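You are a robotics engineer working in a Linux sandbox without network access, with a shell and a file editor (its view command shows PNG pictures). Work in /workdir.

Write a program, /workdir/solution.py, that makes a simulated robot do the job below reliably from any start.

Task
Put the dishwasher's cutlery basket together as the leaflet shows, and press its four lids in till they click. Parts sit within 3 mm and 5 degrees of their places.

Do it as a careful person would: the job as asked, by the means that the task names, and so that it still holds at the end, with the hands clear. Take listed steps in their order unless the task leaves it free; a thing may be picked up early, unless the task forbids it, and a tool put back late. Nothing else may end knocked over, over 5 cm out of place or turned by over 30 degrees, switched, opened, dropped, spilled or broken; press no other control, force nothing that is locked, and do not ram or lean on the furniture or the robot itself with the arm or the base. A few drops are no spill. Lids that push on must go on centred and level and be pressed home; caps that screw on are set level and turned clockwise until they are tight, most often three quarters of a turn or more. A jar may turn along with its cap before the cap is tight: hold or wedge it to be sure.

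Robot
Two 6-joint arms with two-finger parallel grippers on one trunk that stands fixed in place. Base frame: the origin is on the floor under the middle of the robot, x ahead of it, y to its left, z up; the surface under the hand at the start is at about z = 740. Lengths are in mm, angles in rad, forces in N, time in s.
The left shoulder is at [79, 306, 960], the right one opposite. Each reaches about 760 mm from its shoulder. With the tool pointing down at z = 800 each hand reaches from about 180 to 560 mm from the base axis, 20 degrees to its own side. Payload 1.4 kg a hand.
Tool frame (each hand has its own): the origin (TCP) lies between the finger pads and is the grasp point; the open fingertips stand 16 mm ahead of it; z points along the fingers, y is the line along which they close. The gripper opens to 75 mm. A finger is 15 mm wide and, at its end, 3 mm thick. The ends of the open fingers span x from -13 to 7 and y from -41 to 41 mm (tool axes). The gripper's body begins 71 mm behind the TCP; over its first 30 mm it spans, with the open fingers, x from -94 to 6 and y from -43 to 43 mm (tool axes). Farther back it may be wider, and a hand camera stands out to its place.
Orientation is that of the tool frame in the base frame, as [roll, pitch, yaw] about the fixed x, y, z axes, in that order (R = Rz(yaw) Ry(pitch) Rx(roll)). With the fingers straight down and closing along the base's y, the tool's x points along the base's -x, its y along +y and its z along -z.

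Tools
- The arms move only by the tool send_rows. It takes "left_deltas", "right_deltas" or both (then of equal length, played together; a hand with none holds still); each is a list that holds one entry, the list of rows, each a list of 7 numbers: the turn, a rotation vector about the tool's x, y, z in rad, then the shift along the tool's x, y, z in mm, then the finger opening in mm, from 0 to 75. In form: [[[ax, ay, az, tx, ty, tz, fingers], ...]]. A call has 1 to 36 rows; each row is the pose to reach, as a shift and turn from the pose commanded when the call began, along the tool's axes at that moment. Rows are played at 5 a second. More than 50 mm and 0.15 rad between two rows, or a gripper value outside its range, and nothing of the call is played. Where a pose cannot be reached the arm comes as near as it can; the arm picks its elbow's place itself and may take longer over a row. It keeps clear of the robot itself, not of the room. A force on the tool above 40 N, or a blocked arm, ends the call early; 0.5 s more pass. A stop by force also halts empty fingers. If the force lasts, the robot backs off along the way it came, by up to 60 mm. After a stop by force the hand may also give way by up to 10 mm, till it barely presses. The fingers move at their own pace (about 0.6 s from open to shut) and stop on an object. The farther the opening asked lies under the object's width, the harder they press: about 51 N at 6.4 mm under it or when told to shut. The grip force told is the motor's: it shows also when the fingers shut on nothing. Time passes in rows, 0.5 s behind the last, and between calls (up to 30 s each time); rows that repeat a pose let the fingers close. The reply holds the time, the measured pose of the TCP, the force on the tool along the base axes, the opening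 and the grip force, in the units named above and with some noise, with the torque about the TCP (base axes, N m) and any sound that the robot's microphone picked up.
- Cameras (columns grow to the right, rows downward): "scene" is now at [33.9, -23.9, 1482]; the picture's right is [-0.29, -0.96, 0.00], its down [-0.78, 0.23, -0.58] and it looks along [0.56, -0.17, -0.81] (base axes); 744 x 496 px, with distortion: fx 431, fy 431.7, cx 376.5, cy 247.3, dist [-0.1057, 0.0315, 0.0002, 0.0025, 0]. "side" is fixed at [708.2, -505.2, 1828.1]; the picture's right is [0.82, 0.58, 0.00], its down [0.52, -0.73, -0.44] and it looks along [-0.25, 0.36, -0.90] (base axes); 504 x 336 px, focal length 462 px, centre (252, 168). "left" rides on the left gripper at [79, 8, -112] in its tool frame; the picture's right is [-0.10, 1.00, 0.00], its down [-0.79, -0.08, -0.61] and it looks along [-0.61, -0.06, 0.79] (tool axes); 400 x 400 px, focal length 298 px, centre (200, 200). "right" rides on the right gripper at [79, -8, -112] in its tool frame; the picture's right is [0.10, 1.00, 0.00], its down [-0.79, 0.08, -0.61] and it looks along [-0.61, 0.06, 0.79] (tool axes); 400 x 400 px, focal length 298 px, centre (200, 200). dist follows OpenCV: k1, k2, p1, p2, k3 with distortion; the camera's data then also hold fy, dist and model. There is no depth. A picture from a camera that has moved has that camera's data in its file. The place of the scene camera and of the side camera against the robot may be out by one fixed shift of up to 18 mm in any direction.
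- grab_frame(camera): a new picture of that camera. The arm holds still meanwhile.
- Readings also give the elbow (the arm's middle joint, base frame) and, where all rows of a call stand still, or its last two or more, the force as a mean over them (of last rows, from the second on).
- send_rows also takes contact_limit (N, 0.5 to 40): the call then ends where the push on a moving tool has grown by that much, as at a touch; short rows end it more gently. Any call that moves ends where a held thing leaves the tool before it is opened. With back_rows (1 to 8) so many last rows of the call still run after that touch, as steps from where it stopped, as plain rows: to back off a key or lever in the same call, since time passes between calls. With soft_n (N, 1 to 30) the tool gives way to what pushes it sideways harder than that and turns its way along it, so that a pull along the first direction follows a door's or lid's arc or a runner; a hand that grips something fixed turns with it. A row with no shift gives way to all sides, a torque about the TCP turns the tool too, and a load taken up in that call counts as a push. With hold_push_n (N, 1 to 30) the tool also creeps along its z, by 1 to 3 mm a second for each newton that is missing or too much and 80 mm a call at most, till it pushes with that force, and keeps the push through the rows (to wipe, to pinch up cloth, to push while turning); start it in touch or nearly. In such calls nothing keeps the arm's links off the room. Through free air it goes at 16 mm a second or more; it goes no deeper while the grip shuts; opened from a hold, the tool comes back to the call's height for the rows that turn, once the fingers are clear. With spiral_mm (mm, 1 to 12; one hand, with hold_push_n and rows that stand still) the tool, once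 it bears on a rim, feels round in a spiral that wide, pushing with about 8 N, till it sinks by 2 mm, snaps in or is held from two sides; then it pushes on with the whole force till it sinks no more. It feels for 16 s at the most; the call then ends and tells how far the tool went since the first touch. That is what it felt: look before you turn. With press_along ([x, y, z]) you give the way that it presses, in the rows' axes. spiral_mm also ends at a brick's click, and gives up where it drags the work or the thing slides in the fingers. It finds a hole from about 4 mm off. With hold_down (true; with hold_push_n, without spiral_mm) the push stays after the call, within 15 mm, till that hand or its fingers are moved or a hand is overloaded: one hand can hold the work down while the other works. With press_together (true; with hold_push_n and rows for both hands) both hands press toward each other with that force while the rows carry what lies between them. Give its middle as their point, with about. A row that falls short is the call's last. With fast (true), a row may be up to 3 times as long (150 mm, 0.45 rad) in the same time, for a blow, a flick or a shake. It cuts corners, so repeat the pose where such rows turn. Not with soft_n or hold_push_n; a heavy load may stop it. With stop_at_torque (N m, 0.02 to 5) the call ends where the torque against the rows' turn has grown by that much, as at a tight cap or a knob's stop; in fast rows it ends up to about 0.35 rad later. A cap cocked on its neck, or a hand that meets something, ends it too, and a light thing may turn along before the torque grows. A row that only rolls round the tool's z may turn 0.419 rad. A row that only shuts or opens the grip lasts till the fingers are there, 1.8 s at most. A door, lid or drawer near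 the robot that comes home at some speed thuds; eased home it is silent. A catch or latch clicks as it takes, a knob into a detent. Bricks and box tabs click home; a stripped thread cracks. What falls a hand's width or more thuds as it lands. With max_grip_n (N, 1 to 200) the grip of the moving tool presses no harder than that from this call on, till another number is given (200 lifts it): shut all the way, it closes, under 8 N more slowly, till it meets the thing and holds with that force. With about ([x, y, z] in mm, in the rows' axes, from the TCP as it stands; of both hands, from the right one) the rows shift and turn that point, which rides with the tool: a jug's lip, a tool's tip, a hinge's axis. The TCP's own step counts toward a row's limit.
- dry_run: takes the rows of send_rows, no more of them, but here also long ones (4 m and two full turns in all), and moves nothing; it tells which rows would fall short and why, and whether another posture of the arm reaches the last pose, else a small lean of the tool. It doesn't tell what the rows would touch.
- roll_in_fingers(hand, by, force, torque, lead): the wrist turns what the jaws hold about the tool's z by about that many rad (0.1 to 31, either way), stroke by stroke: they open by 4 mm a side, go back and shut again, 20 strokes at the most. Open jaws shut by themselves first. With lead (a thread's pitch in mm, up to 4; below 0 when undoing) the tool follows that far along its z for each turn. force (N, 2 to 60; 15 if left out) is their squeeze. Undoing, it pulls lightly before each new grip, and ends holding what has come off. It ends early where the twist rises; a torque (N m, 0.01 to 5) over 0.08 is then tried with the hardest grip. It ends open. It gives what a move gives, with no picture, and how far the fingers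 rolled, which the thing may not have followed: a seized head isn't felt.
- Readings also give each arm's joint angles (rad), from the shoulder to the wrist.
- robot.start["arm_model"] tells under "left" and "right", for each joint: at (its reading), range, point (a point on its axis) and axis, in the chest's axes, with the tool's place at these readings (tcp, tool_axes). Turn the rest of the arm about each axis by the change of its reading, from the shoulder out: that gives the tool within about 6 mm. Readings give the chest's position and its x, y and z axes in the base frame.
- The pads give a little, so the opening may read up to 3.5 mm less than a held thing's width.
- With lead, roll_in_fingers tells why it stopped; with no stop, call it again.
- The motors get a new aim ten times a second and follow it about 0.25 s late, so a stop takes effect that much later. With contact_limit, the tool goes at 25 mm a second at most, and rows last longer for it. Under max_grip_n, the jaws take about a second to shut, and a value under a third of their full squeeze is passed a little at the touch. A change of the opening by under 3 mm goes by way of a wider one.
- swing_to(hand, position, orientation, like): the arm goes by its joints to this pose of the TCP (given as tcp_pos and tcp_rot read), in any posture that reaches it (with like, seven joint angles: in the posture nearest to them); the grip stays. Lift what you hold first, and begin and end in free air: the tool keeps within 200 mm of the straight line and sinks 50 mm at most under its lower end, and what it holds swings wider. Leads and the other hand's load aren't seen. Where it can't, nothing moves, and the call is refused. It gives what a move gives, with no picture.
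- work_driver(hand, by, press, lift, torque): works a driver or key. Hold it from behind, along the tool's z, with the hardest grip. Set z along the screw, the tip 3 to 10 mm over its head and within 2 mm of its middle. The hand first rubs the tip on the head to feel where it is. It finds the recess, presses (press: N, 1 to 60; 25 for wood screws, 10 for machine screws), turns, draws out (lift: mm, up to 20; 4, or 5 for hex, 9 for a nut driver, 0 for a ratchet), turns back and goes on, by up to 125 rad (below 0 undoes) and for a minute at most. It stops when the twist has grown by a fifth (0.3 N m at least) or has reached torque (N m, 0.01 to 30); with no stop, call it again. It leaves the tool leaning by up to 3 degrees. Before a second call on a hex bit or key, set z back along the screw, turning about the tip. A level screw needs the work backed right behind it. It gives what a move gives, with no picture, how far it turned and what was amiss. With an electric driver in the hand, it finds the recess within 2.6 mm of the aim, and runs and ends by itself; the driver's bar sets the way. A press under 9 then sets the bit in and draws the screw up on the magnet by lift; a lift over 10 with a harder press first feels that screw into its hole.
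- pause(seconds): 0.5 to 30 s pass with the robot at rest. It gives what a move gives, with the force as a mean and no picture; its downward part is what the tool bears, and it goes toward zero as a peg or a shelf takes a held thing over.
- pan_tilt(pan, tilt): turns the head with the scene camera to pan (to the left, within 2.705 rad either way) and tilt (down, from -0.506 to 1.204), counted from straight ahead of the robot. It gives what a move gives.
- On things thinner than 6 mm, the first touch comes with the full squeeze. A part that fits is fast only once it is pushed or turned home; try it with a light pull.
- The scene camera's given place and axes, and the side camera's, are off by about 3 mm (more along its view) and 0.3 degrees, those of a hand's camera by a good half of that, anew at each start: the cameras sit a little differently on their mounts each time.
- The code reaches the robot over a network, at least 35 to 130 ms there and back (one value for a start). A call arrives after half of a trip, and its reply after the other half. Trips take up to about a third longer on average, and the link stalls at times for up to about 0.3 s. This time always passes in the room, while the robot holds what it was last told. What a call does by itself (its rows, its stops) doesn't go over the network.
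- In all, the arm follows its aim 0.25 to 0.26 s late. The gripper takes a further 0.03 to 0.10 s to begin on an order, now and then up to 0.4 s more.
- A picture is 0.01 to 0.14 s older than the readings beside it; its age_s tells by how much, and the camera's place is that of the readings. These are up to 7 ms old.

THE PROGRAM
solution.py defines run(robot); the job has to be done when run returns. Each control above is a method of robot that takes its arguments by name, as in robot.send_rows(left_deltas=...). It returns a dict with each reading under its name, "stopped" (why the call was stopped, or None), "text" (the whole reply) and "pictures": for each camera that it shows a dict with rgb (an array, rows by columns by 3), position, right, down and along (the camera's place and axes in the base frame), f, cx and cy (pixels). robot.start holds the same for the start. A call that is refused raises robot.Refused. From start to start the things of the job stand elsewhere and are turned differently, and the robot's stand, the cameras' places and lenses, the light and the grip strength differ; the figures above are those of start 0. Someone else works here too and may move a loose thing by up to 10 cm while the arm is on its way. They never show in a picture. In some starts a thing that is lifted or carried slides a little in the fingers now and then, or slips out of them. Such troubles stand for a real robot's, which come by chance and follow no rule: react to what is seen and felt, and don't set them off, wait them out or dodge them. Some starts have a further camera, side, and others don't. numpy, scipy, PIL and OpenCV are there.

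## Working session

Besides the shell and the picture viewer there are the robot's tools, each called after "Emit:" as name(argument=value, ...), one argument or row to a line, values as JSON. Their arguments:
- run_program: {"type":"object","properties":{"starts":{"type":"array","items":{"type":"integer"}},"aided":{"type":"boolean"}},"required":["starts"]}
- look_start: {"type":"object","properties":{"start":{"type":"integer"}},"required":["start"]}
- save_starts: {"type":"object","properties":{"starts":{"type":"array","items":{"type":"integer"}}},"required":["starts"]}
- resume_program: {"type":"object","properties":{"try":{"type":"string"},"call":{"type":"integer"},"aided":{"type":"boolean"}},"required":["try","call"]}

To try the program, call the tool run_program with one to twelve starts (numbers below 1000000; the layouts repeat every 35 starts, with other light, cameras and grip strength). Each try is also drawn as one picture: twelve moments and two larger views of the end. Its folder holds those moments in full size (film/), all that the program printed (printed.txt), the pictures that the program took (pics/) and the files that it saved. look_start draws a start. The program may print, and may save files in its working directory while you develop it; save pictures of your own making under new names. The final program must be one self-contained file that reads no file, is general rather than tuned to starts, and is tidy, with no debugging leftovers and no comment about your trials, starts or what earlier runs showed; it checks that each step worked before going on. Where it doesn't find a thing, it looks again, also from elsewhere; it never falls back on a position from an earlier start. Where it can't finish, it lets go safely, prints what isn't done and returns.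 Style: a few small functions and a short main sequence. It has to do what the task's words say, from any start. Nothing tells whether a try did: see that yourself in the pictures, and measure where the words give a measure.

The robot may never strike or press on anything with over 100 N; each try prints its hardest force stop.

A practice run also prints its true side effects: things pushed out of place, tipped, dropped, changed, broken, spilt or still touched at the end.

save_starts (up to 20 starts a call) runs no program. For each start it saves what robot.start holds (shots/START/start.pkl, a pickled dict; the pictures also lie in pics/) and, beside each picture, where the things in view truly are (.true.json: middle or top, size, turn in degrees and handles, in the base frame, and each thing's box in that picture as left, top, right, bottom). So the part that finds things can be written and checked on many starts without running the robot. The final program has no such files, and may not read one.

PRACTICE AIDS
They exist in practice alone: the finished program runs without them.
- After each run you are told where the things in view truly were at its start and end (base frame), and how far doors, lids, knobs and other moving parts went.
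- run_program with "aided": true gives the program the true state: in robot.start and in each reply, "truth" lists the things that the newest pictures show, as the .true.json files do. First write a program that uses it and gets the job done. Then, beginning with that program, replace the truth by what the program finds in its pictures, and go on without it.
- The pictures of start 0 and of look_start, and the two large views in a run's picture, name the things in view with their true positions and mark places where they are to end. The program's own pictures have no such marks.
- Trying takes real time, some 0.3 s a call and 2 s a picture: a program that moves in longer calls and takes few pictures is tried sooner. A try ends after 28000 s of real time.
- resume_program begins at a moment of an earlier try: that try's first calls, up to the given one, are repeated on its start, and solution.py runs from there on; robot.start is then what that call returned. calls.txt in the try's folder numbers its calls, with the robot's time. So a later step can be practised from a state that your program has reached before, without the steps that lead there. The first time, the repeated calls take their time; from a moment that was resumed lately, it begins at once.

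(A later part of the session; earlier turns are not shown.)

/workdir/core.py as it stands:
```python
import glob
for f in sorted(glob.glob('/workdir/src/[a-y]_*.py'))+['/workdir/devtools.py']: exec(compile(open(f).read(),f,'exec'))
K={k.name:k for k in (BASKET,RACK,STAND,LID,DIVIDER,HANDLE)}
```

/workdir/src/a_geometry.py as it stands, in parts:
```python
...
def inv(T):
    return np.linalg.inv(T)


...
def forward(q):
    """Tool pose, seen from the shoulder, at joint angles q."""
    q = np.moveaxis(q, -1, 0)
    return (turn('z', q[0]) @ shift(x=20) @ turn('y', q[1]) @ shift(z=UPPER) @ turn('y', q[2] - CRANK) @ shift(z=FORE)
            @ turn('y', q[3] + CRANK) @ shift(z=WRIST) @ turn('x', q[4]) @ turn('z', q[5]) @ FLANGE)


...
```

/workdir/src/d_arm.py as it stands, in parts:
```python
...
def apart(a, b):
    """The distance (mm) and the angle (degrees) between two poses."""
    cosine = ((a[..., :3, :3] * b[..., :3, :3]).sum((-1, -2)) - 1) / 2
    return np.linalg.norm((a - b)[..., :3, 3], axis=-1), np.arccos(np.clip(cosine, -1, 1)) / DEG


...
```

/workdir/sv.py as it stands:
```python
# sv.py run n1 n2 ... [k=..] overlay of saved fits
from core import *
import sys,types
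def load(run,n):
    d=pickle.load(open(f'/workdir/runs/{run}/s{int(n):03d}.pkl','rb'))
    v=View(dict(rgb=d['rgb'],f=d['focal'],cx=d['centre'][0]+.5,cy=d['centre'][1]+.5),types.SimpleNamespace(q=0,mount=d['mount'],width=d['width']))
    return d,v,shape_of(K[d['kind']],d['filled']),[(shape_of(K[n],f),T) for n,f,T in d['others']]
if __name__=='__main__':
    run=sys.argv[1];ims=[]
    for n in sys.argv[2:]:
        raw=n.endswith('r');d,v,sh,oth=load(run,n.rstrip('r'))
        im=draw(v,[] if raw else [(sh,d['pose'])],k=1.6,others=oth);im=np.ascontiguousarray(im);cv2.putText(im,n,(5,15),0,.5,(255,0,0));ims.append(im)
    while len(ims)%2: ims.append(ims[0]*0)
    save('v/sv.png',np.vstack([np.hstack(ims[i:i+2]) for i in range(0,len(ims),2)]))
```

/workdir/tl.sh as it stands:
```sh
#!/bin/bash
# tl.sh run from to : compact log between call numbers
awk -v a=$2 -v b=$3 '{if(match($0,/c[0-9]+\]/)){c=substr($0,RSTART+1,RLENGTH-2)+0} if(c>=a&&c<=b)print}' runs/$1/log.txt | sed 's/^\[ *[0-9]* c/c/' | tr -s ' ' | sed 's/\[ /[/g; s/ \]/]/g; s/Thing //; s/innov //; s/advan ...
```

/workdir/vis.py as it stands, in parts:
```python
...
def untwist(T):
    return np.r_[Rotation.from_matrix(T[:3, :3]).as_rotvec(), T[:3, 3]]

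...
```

```bash
cd /workdir && ./tl.sh 037_start1032 18 100 140
```

```text
c18] see#24 right lid s 6.6 q 0.43 [1.15 1.49 0.34 -18.5 13.2 -2.37]
c18] see#29 right basket s 37.1 q 0.24 [0.65 -0.42 -0.83 0.44 0.1 -2.17]
c18] see#32 left basket s 2.5 q 0.01 [0.22 -0.02 2.81 3.54 1.33 -1.43]
c18] see#33 right basket s 9.3 q 0.08 [0.51 0.23 -0.84 -2.26 -0.29 -2.65]
c18] see#34 left basket s 51.8 q 0.24 [-0.13 0.58 -0.9 1.56 1.46 -3.98]
c18] see#36 right basket s 2.6 q 0.05 [-0.02 0.07 -1.53 1.25 0.17 -0.83]
c18] see#37 left basket s 33.8 q 0.15 [-0.11 0.84 -1.06 -3.63 0.51 -3.73]
c18] see#38 right basket s 9.1 q 0.09 [0.38 1.34 -1.25 -3.79 -4.79 -3.29]
c18] see#39 left basket s 5.2 q 0.05 [-0.06 -0.3 4.41 4.77 3.38 0.37]
c18] see#40 right basket s 3.5 q 0.04 [-0.4 0.27 -0.88 -4.7 -7.14 -3.39]
c18] found basket [443.5 144.3 740.] [-0. 0. 65.1] 52 0.24
c18] see#41 left basket s 18.9 q 0.15 [-0.02 0.27 -0.46 -1.21 0.87 -2.23]
c18] see#43 right basket s 2.7 q 0.06 [1.15 0.56 -0.29 -0.2 5.95 -5.55]
c18] see#46 left rack s 16.2 q 0.66 [-0.12 0.12 1.44 13.22 1.9 -2.88]
c18] see#47 right rack s 4.4 q 0.18 [0.03 0.01 1.83 9.92 -0.73 -0.24]
c18] see#48 left rack s 11.4 q 0.45 [-0.01 0.04 1.42 13.46 1.16 0.2]
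c18] see#49 right rack s 1.1 q 0.05 [0.04 -0.07 -2.48 1.94 -0.48 0.44]
c18] see#50 left rack s 3.8 q 0.08 [0.06 -0.06 0.24 3.6 9.11 0.59]
c18] see#51 right rack s 3.3 q 0.08 [0.76 -0.03 0.6 -3.3 3.2 4.8]
c18] see#52 left rack s 4.2 q 0.07 [-0.19 -0.03 1.38 -4.99 -8.27 -0.6]
c18] see#53 right rack s 2.9 q 0.06 [-0.66 0.02 0.63 -0.85 -8.35 -3.81]
c18] see#54 left rack s 1.8 q 0.05 [0.15 0.1 4.37 2.98 10.83 -1.82]
c18] found rack [471.5 309.4 740.] [-0. 0. 1.4] 16 0.66
c18] see#58 left rack s 17.3 q 0.71 [-0.02 0.15 -0.01 1.7 0.28 -2.06]
c18] see#60 right rack s 4.9 q 0.2 [0.02 0.24 0.3 -2.8 0.73 -1.91]
c18] see#62 right stand s 25.0 q 0.54 [0.52 0.58 -3.39 6.79 -3.18 -6.2]
c18] see#64 left stand s 8.5 q 0.11 [-0.01 -0.06 7.24 -1.83 6.73 -0.84]
c18] see#65 right stand s 4.0 q 0.09 [-0.38 -0.4 5.72 5.51 -2.26 -5.78]
c18] see#66 left stand s 1.3 q 0.03 [-0.04 0.02 0.11 -3.65 -6.25 0.13]
c18] see#68 right stand s 6.6 q 0.36 [0.14 -1.15 1.41 1.97 8.55 7.44]
c18] see#71 left stand s 1.1 q 0.04 [-0.01 0.02 0.98 -0.89 -5.84 0.02]
c18] see#73 right stand s 1.0 q 0.04 [0.19 -0.18 0.8 -4.76 -1.32 -0.47]
c18] found stand [546.4 -138.7 740.] [0. 0. -15.7] 25 0.54
c18] see#76 right stand s 15.0 q 0.38 [0.09 0.26 0.07 -3. 2.23 -1.91]
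c18] plan left divider 1 [454.6 303.9 817.9] [-180. 5. -179.3] room 0.71
c18] travel right [260. -400. 1000.] [180. 0. 180.] spare 58.3
c19] travel left [454.6 303.9 917.9] [-180. 5. -179.3] spare 38.1
c21] see#79 left rack s 54.5 q 0.63 [0.27 0.03 -0.01 -0.33 -2.04 -0.23]
c25] see#80 left rack s 60.2 q 0.62 [0.29 -0.12 -0.01 -0.01 0.64 -0.02]
c28] grasp rack miss [0.05 0.15 -0.07 0.48 0.18 0.48] after [0.05 0.15 -0.07 0.08 0.47 0.52] width 2.0
c29] travel left [397.8 107.2 1004.4] [-180. 11. 154.1] spare 18.0
c31] see#81 left basket s 60.7 q 0.25 [-0.5 0.01 -0.24 -1.5 -0.36 0.61]
c31] travel right [342.9 -32.9 981.1] [-180. 45. -117.3] spare 45.4
c33] see#82 right lid s 5.8 q 0.4 [0.33 0.38 0.2 -4.11 1.64 5.34]
c33] see#84 right basket s 5.0 q 0.07 [-0.16 -0.12 -1.38 -8.86 -1.58 -5.5]
c33] see#85 right rack s 4.3 q 0.21 [0.27 0.15 -0.05 0.02 4.63 2.79]
c33] see#86 right Load divider s 28.4 q 0.66 [0.54 0.74 0.12 -0.47 4.15 2.]
c33] travel right [260. -400. 1000.] [180. 0. 180.] spare 46.4
c34] gauge [-0.03 0.82 -0. -0.25 0.01 -0.33] width 2.0
c36] see#87 left basket s 73.9 q 0.26 [-0.13 -0.02 -0.07 -0.61 0.39 0.15]
c38] p 0 short -0.3 err [0.05 0.17 -0.01 -0.38 1.18 -0.43] z 96.0
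c39] p 0 short 0.1 err [0.23 -0.03 0.11 0.54 1.92 0.1] z 90.6
c40] see#88 left basket s 83.0 q 0.27 [-0.03 0. 0.29 2.13 0.84 -0.05]
c41] p 0 short 0.2 err [0.11 -0.05 -0.02 0.63 0.18 0.19] z 90.8
c42] p 0 short -1.1 err [-0.01 -0.05 0.08 -0.37 0.49 -1.1] z 83.7
c43] p 0.0 short 0.1 err [-0.01 0.06 -0.15 -0.09 -0.71 0.05] z 77.8
c44] p 0.0 short 0.0 err [-0.01 0.06 0.08 0.37 0.84 -0.02] z 67.8
c45] p 0.0 short -0.5 err [-0.01 0.01 -0.15 0.35 -0.7 -0.5] z 57.3
c46] p 0.0 short -0.6 err [-0.01 0.01 -0.03 0.35 0.15 -0.62] z 46.6
c47] p 0.0 short -0.2 err [-0.02 0.18 -0.15 0.32 -0.57 -0.38] z 36.3
c48] p 0.0 short 2.1 err [-0.01 -0.05 0.14 -0.02 0.49 2.07] z 28.3
c49] p 0.6 short -1.9 err [-0.14 0.34 0.07 -1.69 -0.57 -2.26] z 16.1
c50] p 0.0 short 0.6 err [0.09 0.24 0.09 -1.42 0.27 0.42] z 6.5
c51] p 0.2 short 2.8 err [-0.02 0.18 -0.03 -1.75 0. 2.6] z 4.1
c51] ===== done divider 0
c54] see#89 left basket s 107.7 q 0.32 [-0.07 0.07 -0. -1.18 1.51 0.65]
c54] plan left divider 2 [454.6 344.7 817.9] [180. 5. -179.1] room 0.71
c54] travel left [454.6 344.7 917.9] [180. 5. -179.1] spare -1.7
c56] see#90 left rack s 65.0 q 0.74 [0.38 0.12 0.48 -0.44 3.39 -1.79]
c58] see#91 left rack s 72.6 q 0.68 [0.07 0.04 0.09 0.12 0.42 0.1]
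c61] grasp rack miss [-0.16 -0.21 0.07 -0.58 -0.03 0.52] after [-0.04 -0.22 0.07 -0.67 0.07 0.63] width 2.1
c62] travel left [437.7 198.7 1004.6] [-180. 11.4 154.3] spare 28.9
c64] see#92 left basket s 52.9 q 0.22 [-0.13 0.33 -0.52 -1.91 -1.63 0.32]
c64] travel right [389. 55.3 980.1] [-180. 45. -114.3] spare 47.3
c66] see#93 right lid s 6.8 q 0.41 [0.2 0.29 0.19 -2.15 -0.54 3.28]
c66] see#94 right rack s 6.1 q 0.32 [0.19 0.14 -0.05 -1.45 1.21 1.79]
c66] see#95 right Load divider s 37.1 q 0.8 [-0.32 0.81 0.63 -0.52 1.41 2.46]
c66] travel right [260. -400. 1000.] [180. 0. 180.] spare 46.0
c67] gauge [-0. 0.75 -0.01 -0.35 0.01 -1.3] width 2.1
c71] see#96 left basket s 64.5 q 0.23 [-0.03 0.28 -0.17 -0.91 -0.49 0.15]
c73] p 0 short 4.2 err [0.17 -0.03 -0. 0.32 0.15 4.11] z 100.6
c74] p 0.7 short 4.2 err [0.23 -0.03 0.06 0.32 1.14 4.11] z 100.6
c75] p 1.4 short 4.1 err [0.11 -0.03 -0.01 0.23 0.92 4.02] z 100.5
c75] RETRY
c76] travel left [438.2 198.4 1003.2] [-179.9 12.1 154.] spare 0.0
c78] see#97 left basket s 53.0 q 0.22 [-0.04 0.03 0.27 1.44 -0.19 -1.09]
c78] travel right [357.4 75.8 982.5] [-180. 45. -129.6] spare 35.5
c80] see#98 right lid s 6.3 q 0.45 [0.16 0.09 -0.07 0.11 1.72 1.39]
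c80] see#99 right rack s 9.7 q 0.41 [0.21 0.15 -0.42 1.42 -0.54 -0.14]
c80] see#100 right Load divider s 35.1 q 0.77 [0.37 0.02 0.25 1.66 -0.06 -0.79]
c80] travel right [260. -400. 1000.] [180. 0. 180.] spare 35.1
c81] gauge [-0.02 0.6 -0.02 -1.33 0.01 -0.43] width 2.1
c83] see#101 left basket s 60.9 q 0.21 [0.04 0.17 -0.01 0.51 0.59 -0.46]
c85] p 0 short 4.5 err [0.14 -0.08 -0.15 0.67 -0.51 4.37] z 100.9
c86] p 0.7 short 4.1 err [0.17 -0.08 0.08 0.28 0.99 4.01] z 100.5
c87] p 1.4 short 4.0 err [0.15 -0.13 -0.15 0.46 -0.5 3.82] z 100.3
c87] RETRY
c88] travel left [437.7 200.5 1003.9] [-179.9 12. 154.3] spare 1.5
c90] see#102 left basket s 53.7 q 0.22 [-0.07 0.14 -0.08 -0.22 -0.2 0.61]
c90] travel right [389.2 55.3 981.2] [-180. 45. -114.3] spare 47.4
c92] see#103 right lid s 6.8 q 0.41 [0.02 0.22 0.46 -2.33 -2.58 1.66]
c92] see#104 right rack s 5.3 q 0.27 [0.04 0.38 0.13 -4.64 -0.51 1.24]
c92] see#105 right Load divider s 36.7 q 0.8 [0.12 0.15 0.27 -2.72 -0.48 0.35]
c92] travel right [260. -400. 1000.] [180. 0. 180.] spare 47.1
c93] gauge [-0.02 0.66 -0.03 -0.09 0. -1.15] width 2.1
c95] see#106 left basket s 58.7 q 0.21 [0. -0. 0. 0. 0. 0.]
c97] p 0 short 4.4 err [0.07 -0.01 -0.1 0.08 -0.37 4.39] z 100.9
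c98] p 0.7 short 4.6 err [0.07 -0.06 -0.1 -0.1 -0.05 4.54] z 101.0
c99] p 1.4 short 4.4 err [-0.03 -0.07 0. -0.12 -0.15 4.34] z 100.8
c99] RETRY
c100] travel left [438.9 199.8 1003.4] [-179.9 12. 154.2] spare 0.0
```

```bash
cd /workdir && cat > jl.py <<'E'
from core import *
import sys
f=open(f'runs/{sys.argv[1]}/joints.pkl','rb');rec=[]
while True:
    try: rec.append(pickle.load(f))
    except EOFError: break
print(len(rec))
a,b=int(sys.argv[2]),int(sys.argv[3])
for i,(name,q0,aim0,path,way,aim,q,push,load) in enumerate(rec):
    if a<=i<=b:
        e=untwist(inv(forward(path[-1]))@forward(q))
        print(i,name[0],len(path),'z',forward(path[-1])[2,3].round(0)+960,'err',((q-path[-1])*1000).round(0),'lead',((aim-path[-1])*1000).round(0),'way',way.round(1),'mm',(forward(q)-forward(path[-1]))[:3,3].round(1),push)
E
python3 jl.py 037_start1028 62 86 | tr -s ' '; python3 sv.py 037_start1028 109 110
```

```text
179
62 l 2 z 905.0 err [-3. -5. 3. -9. 0. -6.] lead [-1. 8. 5. -5. -5. -7.] way [-0.2 1. 1. -1. -1. -1. ] mm [ 0.6 -1.6 1.6] 0.7
63 l 9 z 904.0 err [ 1. 2. -6. 5. 7. 1.] lead [-4. 8. -8. 2. -5. -7.] way [-1. 1. -1. 1. -1. -1.] mm [-0.2 -0.9 0.8] 0
64 l 2 z 905.0 err [ 1. 2. 3. -8. 5. -2.] lead [ 3. -12. 5. -5. -5. 4.] way [ 1. -1. 1. -1. -1. 1.] mm [ 0.6 -0.9 -1.2] 0
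65 l 3 z 898.0 err [-1. 0. 2. -2. 4. 3.] lead [-2. 8. 5. -5. -5. 4.] way [-0.4 1. 1. -1. -1. 1. ] mm [-0.3 -1. -0.4] 0
66 l 3 z 892.0 err [ 1. 1. -7. 8. 3. 0.] lead [ 1. 8. 5. -5. -5. -7.] way [ 0.5 1. 1. -1. -1. -1. ] mm [-0. 0. 1.1] 0.0
67 l 3 z 882.0 err [ -1. -5. -10. 12. 4. -1.] lead [-3. 8. 5. -5. -5. -2.] way [-0.7 1. 1. -1. -1. -0.2] mm [-0. -1.1 4.7] 0.35913617307314777
68 l 3 z 876.0 err [ 1. -12. -9. 4. 8. 1.] lead [ 1. 8. 5. -5. -5. 1.] way [ 0.4 1. 1. -1. -1. 0.3] mm [ 2.2 -2. 7.7] 1.4424623919264261
69 l 3 z 870.0 err [ 0. -21. -4. -9. 12. 0.] lead [-3. 8. 5. -5. -5. -3.] way [-0.6 1. 1. -1. -1. -0.4] mm [ 3.7 -3.9 10. ] 2.374164748487328
70 l 3 z 864.0 err [ -1. -22. -9. -10. 14. -0.] lead [-1. 8. 5. -5. -5. -2.] way [-0.2 1. 1. -1. -1. -0.1] mm [ 5. -5.5 11.8] 2.9
71 l 3 z 861.0 err [ 1. -22. -9. -9. 15. 0.] lead [ 1. 8. 5. -5. -5. -1.] way [ 0.4 1. 1. -1. -1. -0. ] mm [ 5.5 -4.8 12.2] 2.9
72 l 3 z 858.0 err [ -2. -20. -9. -10. 15. -1.] lead [-3. 8. 5. -5. -5. -2.] way [-0.7 1. 1. -1. -1. -0.1] mm [ 4.8 -6.2 11.1] 2.9
73 l 3 z 853.0 err [ 3. -19. -5. -15. 18. 2.] lead [ 2. 8. 5. -5. -5. 0.] way [ 0.9 1. 1. -1. -1. 0.2] mm [ 5.6 -4.9 9.7] 2.9
74 l 3 z 848.0 err [ -0. -17. -1. -20. 18. -1.] lead [-4. 8. 5. -5. -5. -6.] way [-1. 1. 1. -1. -1. -0.8] mm [ 4.8 -5.9 8.2] 2.9
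75 l 3 z 841.0 err [ 1. -11. -5. -14. 18. 1.] lead [-1. 8. 5. -5. -5. 0.] way [ 0. 1. 1. -1. -1. 0.3] mm [ 4.5 -5.3 6.4] 2.7189073240157655
76 l 3 z 835.0 err [ 1. -3. -12. -4. 17. -1.] lead [-2. 8. 5. -5. -5. -5.] way [-0.4 1. 1. -1. -1. -0.7] mm [ 3.7 -4.5 4.9] 2.1464437556860165
77 l 3 z 829.0 err [ 1. -3. -12. -0. 17. 0.] lead [-3. 8. 5. -5. -5. 0.] way [-0.7 1. 1. -1. -1. 0.3] mm [ 2.7 -4.2 4.5] 1.6764189563304288
78 l 3 z 822.0 err [ 0. -4. -10. -2. 16. -1.] lead [-2. 8. 5. -5. -5. -2.] way [-0.4 1. 1. -1. -1. -0.1] mm [ 2.8 -4.2 4.6] 1.600031059400715
79 l 3 z 816.0 err [ -1. -9. -13. 3. 15. -1.] lead [-2. 8. 5. -5. -5. 1.] way [-0.2 1. 1. -1. -1. 0.3] mm [ 2.9 -4.8 7. ] 1.6299613854335693
80 l 3 z 810.0 err [ 4. -19. -13. 3. 29. 3.] lead [ 1. 8. 5. -5. -5. 1.] way [ 0.5 1. 1. -1. -1. 0.4] mm [ 4.8 -5.6 11.9] 2.3441252107077846
81 l 5 z 868.0 err [ 7. -10. 94. -79. -0. 5.] lead [ -0. -12. -8. 2. 1. -0.] way [ 0.1 -1. -1. 1. 0. 0.1] mm [ -7.3 7.1 -18.6] None
82 l 21 z 865.0 err [ 20. -1. 68. -72. -5. 19.] lead [ 2. 8. 5. -5. -5. -7.] way [ 0.9 1. 1. -1. -1. -1. ] mm [ -5. 9. -15.9] None
83 l 3 z 840.0 err [ 17. -25. 27. -10. 11. 16.] lead [ -4. 8. -10. -3. 4. -9.] way [-1. 1. -1. -1. 0.5 -1. ] mm [-4.1 5. 2.5] None
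84 l 2 z 840.0 err [ 17. -24. 26. -9. 11. 14.] lead [ -6. 10. -12. 4. -4. -11.] way [-1. 1. -1. 1. -1. -1.] mm [-4.1 5.1 2.5] None
85 l 2 z 840.0 err [ 15. -24. 27. -10. 8. 15.] lead [ -8. 12. -14. 6. -6. -13.] way [-1. 1. -1. 1. -1. -1.] mm [-4. 4.7 2.5] None
86 l 7 z 818.0 err [ 16. -68. 7. 43. 10. 15.] lead [-10. 14. 3. -1. -8. -15.] way [-1. 1. 1. -1. -1. -1.] mm [-4.1 4.9 22.9] None
```

View /workdir/v/sv.png

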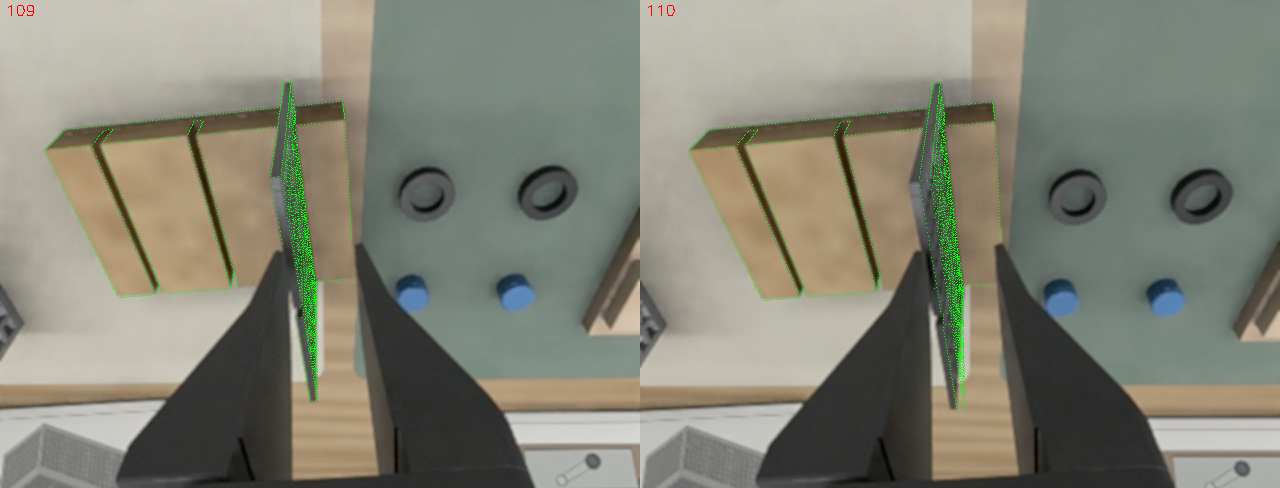

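```bash
cd /workdir && cat > jl2.py <<'E'
from core import *
import sys,glob
out=[]
for p in sorted(glob.glob('runs/037_*/joints.pkl')+glob.glob('runs/029_*/joints.pkl')):
    if '1028' in p: continue
    f=open(p,'rb')
    while True:
        try: name,q0,aim0,path,way,aim,q,push,load=pickle.load(f)
        except EOFError: break
        if push is None and len(path)>5:
            mm,dg=apart(forward(path[-1]),forward(q));out.append((mm,dg,np.abs(q-path[-1]).max()*1000,load))
            if mm>6: print(p[5:-11],len(path),load,mm.round(1),dg.round(1),((q-path[-1])*1000).round(0))
o=np.array(out);print(len(o));print(np.percentile(o[:,:3],[50,90,99,99.9,100],axis=0))
E
python3 jl2.py; grep -l "out of reach, appr" runs/0[2-3]*/log.txt | wc -l; grep -h "out of reach, appr" runs/0[2-3]*/log.txt | sed 's/.*(row//' | cut -c1-140 | sort | uniq -c | sort -rn | head -12
```

```text
029_start1015 11 True 6.3 0.7 [-2. 11.  4. -3.  3.  1.]
029_start1015 9 True 6.4 1.3 [-9.  2. -3. -4. 17. -3.]
029_start1020 11 True 7.1 0.9 [-2.  7. 13. -3. -0.  1.]
029_start1025 8 False 6.2 1.2 [ 1.  9.  8.  5.  4. -4.]
029_start1026 20 False 7.7 1.0 [ -1. -15.  -9.   6.  -3.   4.]
037_start1027 22 False 6.9 0.4 [ -0.   3.  19. -14.  -1.   4.]
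037_start1027 30 True 6.5 0.7 [ 1. 13.  0. -2. -1. -1.]
037_start1033 19 False 7.1 1.4 [-0.  8.  6. 12. -5.  1.]
037_start1033 21 False 6.7 1.1 [ -0. -15.  -7.   3.  -2.   1.]
037_start1036 22 True 6.7 0.7 [-1. 10.  6. -5.  3. -4.]
1923
[[ 1.5   0.29  6.09]
 [ 2.94  0.59 10.64]
 [ 5.02  1.   17.65]
 [ 7.06  1.25 25.42]
 [ 7.7   1.42 40.98]]
8
      4  3: the arm would meet the robot's body; short by 4.0 mm and 0.0 rad)"]
      2  4: the arm would meet the robot's body; short by 6.0 mm and 0.0 rad)"]
      2  3: the arm would meet the robot's body; short by 3.0 mm and 0.0 rad)"]
      2  1: the arm would meet the robot's body; short by 9.0 mm and 0.0 rad)"]
      1  8: the arm would meet the robot's body; short by 5.0 mm and 0.017 rad)"]
      1  8: the arm would meet the robot's body; short by 22.0 mm and 0.052 rad)"]
      1  8: the arm would meet the robot's body; short by 2.0 mm and 0.122 rad)"]
      1  8: the arm would meet the robot's body; short by 10.0 mm and 0.017 rad)"]
      1  6: the arm would meet the robot's body; short by 9.0 mm and 0.087 rad)"]
      1  5: the arm would meet the robot's body; short by 9.0 mm and 0.017 rad)"]
      1  4: the arm would meet the robot's body; short by 7.0 mm and 0.0 rad)"]
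      1  3: the arm would meet the robot's body; short by 5.0 mm and 0.0 rad)"]
```

```bash
cd /workdir && ls *.py | tr '\n' ' '; ls runs/037_start1032/pics | head -12; python3 sv.py 037_start1032 29 34 81 87
```

```text
cl.py core.py dev.py devtools.py ex.py exp1.py exp2.py exp3.py exp4.py exp5.py exp6.py exp7.py exp8.py fake.py fl.py geo.py jl.py jl2.py kin.py lay.py mont.py shapes.py solution.py sv.py t1.py t10.py t11.py t12.py t13.py t14.py t15.py t16.py t17.py t18.py t19.py t2.py t20.py t21.py t22.py t23.py t24.py t25.py t26.py t27.py t28.py t29.py t3.py t30.py t4.py t5.py t6.py t7.py t8.py t9.py up.py vis.py 000_left.json
000_left.png
000_right.json
000_right.png
000_scene.json
000_scene.png
000_side.json
000_side.png
004_left.json
004_left.png
006_left.json
006_left.png
```

View /workdir/v/sv.png

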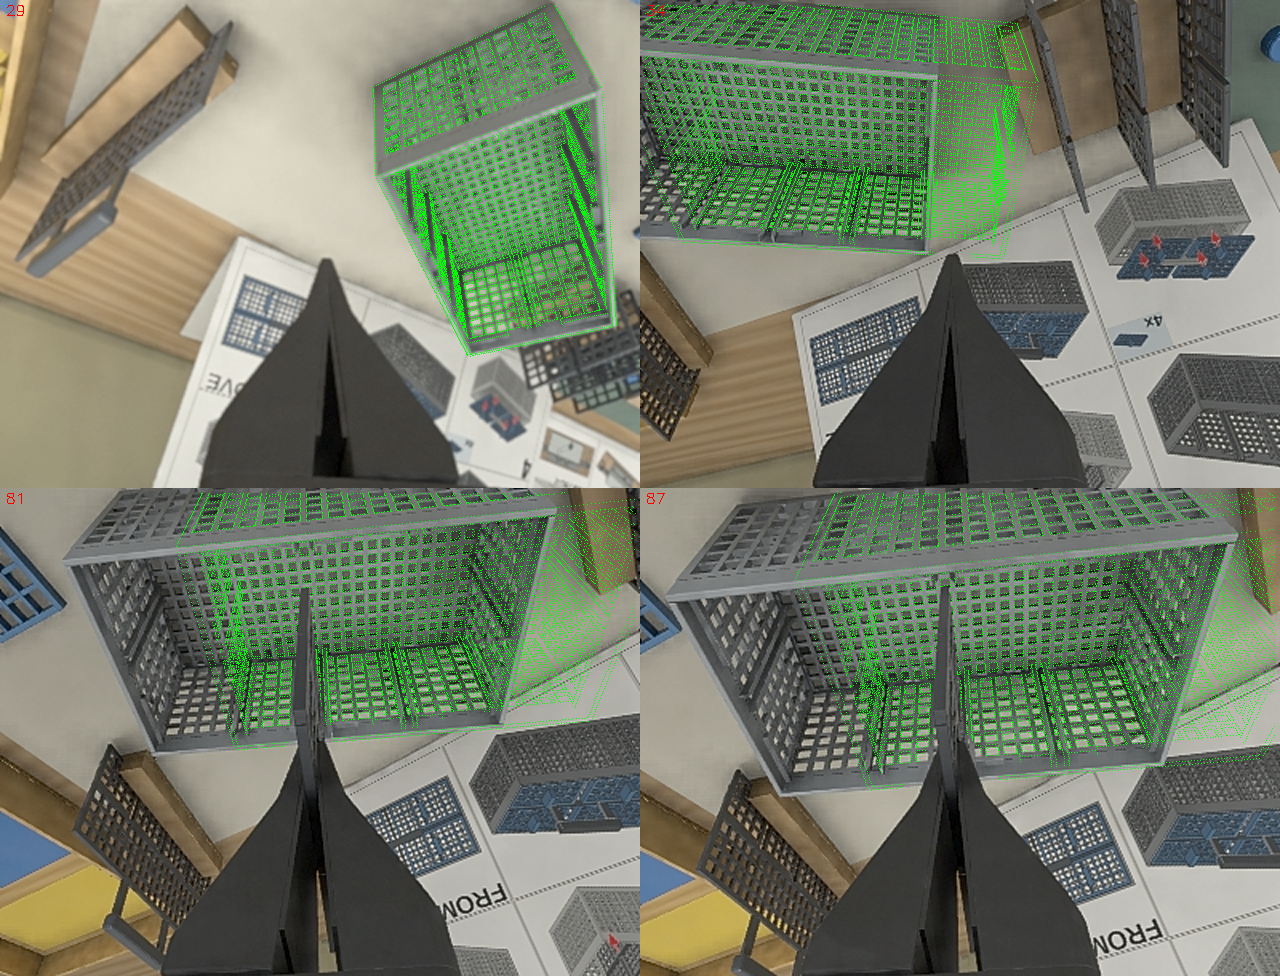

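```bash
cd /workdir && ls shots | tr '\n' ' '; echo; grep -l "locate\|survey" t*.py; ls runs/037_start1032 | grep -v "^s[0-9]" | tr '\n' ' '; cat runs/037_start1032/pics/004_left.json | tr -d ' \n' | cut -c1-500; echo; ls runs | sed 's/_.*//' | uniq -c | tr '\n' ' '; grep "basket\|found" runs/037_start1035/log.txt | head -60 | sed 's/^\[ *[0-9]* c/c/; s/Thing //; s/innov //' | tr -s ' ' | cut -c1-100
```

```text
0 1 10 11 12 13 14 15 16 17 18 19 2 20 21 22 23 24 25 26 27 28 29 3 30 31 32 33 34 4 5 6 7 8 9 
t10.py
t15.py
t16.py
t19.py
calls.txt film film.png joints.pkl log.txt pics printed.txt solution.py {"position":[130.8,271.2,1091.7],"right":[0.4594,0.8882,-0.0005],"down":[0.6444,-0.333,0.6884],"along":[0.6112,-0.3166,-0.7254],"f":297.5,"cx":200.0,"cy":200.0,"age_s":0.022}

      1 003       1 004       1 005       1 006       4 007       1 008       2 009       1 010       1 011       1 012       2 013       2 014      12 015       2 016       1 017       1 018       8 019       1 020       1 021       1 022       8 023      10 024      12 025       1 026       1 027      12 028      12 029       1 030       1 031       1 032       1 033       6 034       6 035       8 036      12 037 c9] found lid [319.1 83.5 740. ] [ 0. -0. 2.2] 7 0.42
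c9] found lid [309.7 -71.3 740. ] [-0. -0. -3.3] 8 0.47
c9] found lid [431.7 161.1 740. ] [ 0. -0. -19.5] 8 0.44
c18] found lid [ 331.6 -196.8 740. ] [ 0. 0. -72.7] 18 0.58
c18] found rack [545.3 154. 740. ] [-0. -0. -7.7] 34 0.71
c18] found stand [ 512.6 -275.3 740. ] [-0. -0. 7.3] 17 0.38
c36] TROUBLE the basket was not found
c54] see#104 right basket s 50.8 q 0.24 [ 0.39 0.29 -0.49 -8.32 0.62 -0.49]
c54] see#105 right basket s 36.7 q 0.23 [ 0.1 0.36 -0.74 -6.69 -1.14 -0.93]
c54] found basket [484.1 -78.4 740. ] [ 0. 0. -42.5] 51 0.24
c54] see#106 left basket s 23.7 q 0.23 [-0.19 -0.21 0.07 -0.51 0.39 1.17]
c54] see#107 right basket s 12.6 q 0.19 [ 0.02 0.05 -0.11 0.85 -0.9 -0.31]
c54] see#108 right basket s 36.1 q 0.22 [ 0.01 0.32 -0.14 1.36 -1.19 -0.86]
c54] see#109 right basket s 51.2 q 0.24 [ 0.25 0.21 0.18 -0.77 0.94 0.53]
c54] plan left basket None [385.6 -64.4 836.9] [180. 30. 137.1] room 0.75
c57] see#110 left basket s 65.2 q 0.35 [-0.23 -0.32 0.17 0.9 2.04 0.79]
c60] see#111 left basket s 74.8 q 0.37 [-0.29 0.07 0.15 -0.3 1.5 0.16]
c63] grasp basket miss [ 0.03 -0.07 -0.02 -0.63 -0.32 -0.45] after [-0.15 -0.07 -0.11 -0.47 -0.24 -0
c68] see#112 left basket s 62.8 q 0.33 [-0.54 -0.96 0.05 0.89 -0.38 0.75]
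c79] see#115 left basket s 58.3 q 0.37 [ 0.62 -0.36 0.67 4.11 2.94 3.88]
c81] see#120 right basket s 15.5 q 0.2 [-0.71 0.81 0.29 0.78 -0.05 -3. ]
c84] see#122 left basket s 80.4 q 0.41 [-0.02 0.03 0.14 -1.15 0.07 -0.28]
c88] see#123 left basket s 90.0 q 0.41 [-0.18 -0.05 -0.58 -0.45 -1.64 0.3 ]
c101] see#124 left basket s 140.7 q 0.49 [-0.08 -0.07 0.05 0.98 -0.56 2.63]
c112] see#127 left basket s 58.6 q 0.35 [ 0.26 -0.35 -0.34 3.56 0.61 1.04]
c117] see#132 left basket s 84.7 q 0.38 [ 0.11 -0.02 0.09 -0.8 -0.28 -0.68]
c123] see#133 left basket s 99.8 q 0.38 [-0.07 -0.1 0.14 -1.41 -2.23 0.31]
c136] see#134 left basket s 167.0 q 0.47 [-0.06 0. -0.12 0.14 -2.17 2.4 ]
c146] see#137 left basket s 49.8 q 0.33 [ 0.15 -0.24 -0.22 3.16 1.57 0.33]
c152] see#142 left basket s 76.3 q 0.39 [ 0.34 0.03 0.08 -0.55 0.83 0.94]
c156] see#143 left basket s 85.1 q 0.37 [-0.05 -0.04 1.02 -1.81 -1.36 -0.42]
c169] see#144 left basket s 141.8 q 0.48 [-0.02 0.01 0.31 -0.58 -2.34 1.75]
c180] see#147 right basket s 31.1 q 0.22 [ 0.05 0.43 0.16 2.41 -0.94 2.42]
c182] see#149 left basket s 46.2 q 0.38 [-0.03 -0.08 -0.08 -0.08 0.99 -0.44]
c186] see#151 right basket s 39.0 q 0.25 [-0.12 0.38 -0.15 0.55 0.94 1.35]
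c190] see#152 right basket s 43.7 q 0.26 [-0.27 0.15 0.12 0.05 -0.83 0.43]
c204] see#153 right basket s 71.0 q 0.36 [-0.17 -0.22 0.18 1.33 -0.91 0.61]
c215] see#156 right basket s 38.7 q 0.3 [-1. -0.75 -0.18 0.58 -2.94 -2.29]
c219] see#158 right basket s 55.5 q 0.26 [-0.11 -0.12 -0.02 -1.38 -1.37 0.74]
c229] see#159 right basket s 61.6 q 0.29 [-0.05 -0.03 -0.05 0.08 -0.27 0.5 ]
c240] see#162 right basket s 41.9 q 0.38 [ 0.14 -0.15 -0.49 2.36 1.04 -2.29]
c245] see#164 right basket s 50.8 q 0.23 [ 0.47 -0. 0.68 -1.78 -0.55 0.41]
c255] see#165 right basket s 58.5 q 0.3 [ 0.22 0.29 0.11 0.18 1.21 -0.43]
c268] see#168 left basket s 74.9 q 0.35 [-0.21 -0.08 -0.36 0.06 -0.7 -0.17]
c271] see#170 left basket s 108.0 q 0.41 [ 0.3 -0.18 0.15 -1.92 1.58 0.86]
c282] see#171 left basket s 105.7 q 0.38 [ 0.06 -0.02 -0.05 -0.81 0.49 0.92]
c310] see#178 right basket s 67.1 q 0.33 [ 0.14 0.11 0.21 -1.96 0.89 0.66]
c315] see#180 right basket s 87.7 q 0.36 [ 0.33 -0.09 -0.31 1.54 1.49 0.82]
c328] see#181 right basket s 94.4 q 0.36 [ 0.06 0.07 0. 0.58 -0.09 0.71]
```

```bash
cd /workdir && cat t19.py | head -50; python3 - <<'E'
import json,glob
d=json.load(open('/workdir/shots/20/pics/000_scene.true.json'))
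print(type(d)); 
for t in (d if isinstance(d,list) else d['things'])[:3]: print(t)
E
for r in 025 028 029 036 037; do for d in runs/${r}_*; do ls $d/pics | grep "_\(left\|right\).png" | sed -n 3,11p | tr '\n' ' ' | sed 's/.png//g; s/eft//g; s/ight//g'; echo $d; done | head -2; done
```

```text
# replay the survey of earlier runs from their pictures
import os
os.environ['OPENBLAS_NUM_THREADS']='1'
from sv import *
import core,glob,re,json
from lay import things
core.SHOW=lambda *a:None
lines=[];core.LOG=lambda *a:lines.append(' '.join(map(str,a)))
def pic(f):
    j=json.load(open(f));j['rgb']=cv2.imread(f[:-4]+'png')[...,::-1].copy();return j
def test(r):
    n=int(r.split('start')[1]);lines.clear()
    st=pickle.load(open(f'/workdir/shots/{n%35}/start.pkl','rb'))
    cell=Cell(types.SimpleNamespace(start=st));t=time.time()
    m0={a.name:a.mount.copy() for a in cell.arms}
    files={h:[f for f in sorted(glob.glob(r+f'/pics/*_{h}.json')) if '000_' not in f][:4] for h in ('left','right')}
    def glance(arm,*a):
        if not files[arm.name]: return None
        p=pic(files[arm.name].pop(0));T=shift(*p['position']);T[:3,:3]=Rotation.from_matrix(np.c_[p['right'],p['down'],p['along']]).as_matrix()
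        arm.q=backward(inv(arm.shoulder)@T@inv(m0[arm.name]))[0];arm.width=.2
        return View(p,arm)
    cell.glance=glance;cell.park=lambda a:None
    try: survey(cell)
    except Trouble as e: pass
    lay=things(n%35);tr=lambda n:[true_pose(t) for t in lay if n in t['name']]
    T={LID:tr('basket lid'),BASKET:tr('cutlery basket'),RACK:[shift(z=-6)@sorted(tr('basket divider'),key=lambda T:T[1,3])[1]],STAND:[shift(z=-6)@tr('basket handle')[0]]}
    err=[];sc=[l.split()[-2:] for l in lines if l.startswith('found')]
    for th,s in zip(cell.things,sc):
        d,a=apart(both_ways(np.array(T[th.kind])),th.pose());i=np.argmin(d+a);err.append(f'{th.kind.name[0]}{i//2}:{d[i]:.0f}/{a[i]:.0f}(s{s[0]} q{s[1]})')
    print(r[5:],'%.0fs'%(time.time()-t),*err,'missing',[m.kind.name for m in cell.missing],flush=True)
    return cell
if __name__=='__main__':
    for r in sys.argv[1:]:
        test(r)
        if len(sys.argv)==2: print('\n'.join(lines))
<class 'dict'>
{'name': 'dishwasher cutlery basket', 'centre': [500.0, -83.0, 787.0], 'size': [202.0, 110.0, 95.0], 'yaw': -43.0, 'tilt': 0, 'foot_top_z': [740.0, 835.0], 'box': [375, 234, 505, 364]}
{'name': 'basket divider', 'centre': [563.0, 188.0, 787.0], 'size': [103.0, 3.0, 83.0], 'yaw': -9.0, 'tilt': 0, 'foot_top_z': [746.0, 829.0], 'box': [449, 187, 503, 229]}
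{'name': 'basket divider', 'centre': [557.0, 148.0, 787.0], 'size': [103.0, 3.0, 83.0], 'yaw': -9.0, 'tilt': 0, 'foot_top_z': [746.0, 829.0], 'box': [446, 198, 500, 240]}
runs/025_start1
runs/025_start18
runs/028_start24
runs/028_start27
004_l 006_l 008_l 011_l 015_r 017_r 019_r 022_r 025_r runs/029_start1015
004_l 006_l 008_l 011_l 015_r 017_r 019_r 022_r 025_r runs/029_start1016
004_l 006_l 009_l 011_l 015_r 018_r 020_r 023_r 027_l runs/036_start1
004_l 006_l 008_l 011_l 015_r 017_r 019_r 022_r 026_l runs/036_start1015
004_l 006_l 008_l 011_l 015_r 018_r 020_r 022_r 026_r runs/037_start1027
004_l 006_l 008_l 011_l 015_r 018_r 020_r 023_r 026_r runs/037_start1028ls: cannot access 'runs/025_start1/pics': No such file or directory
ls: cannot access 'runs/025_start18/pics': No such file or directory
ls: cannot access 'runs/025_start19/pics': No such file or directory
ls: cannot access 'runs/028_start24/pics': No such file or directory
ls: cannot access 'runs/028_start27/pics': No such file or directory
ls: cannot access 'runs/028_start28/pics': No such file or directory
```

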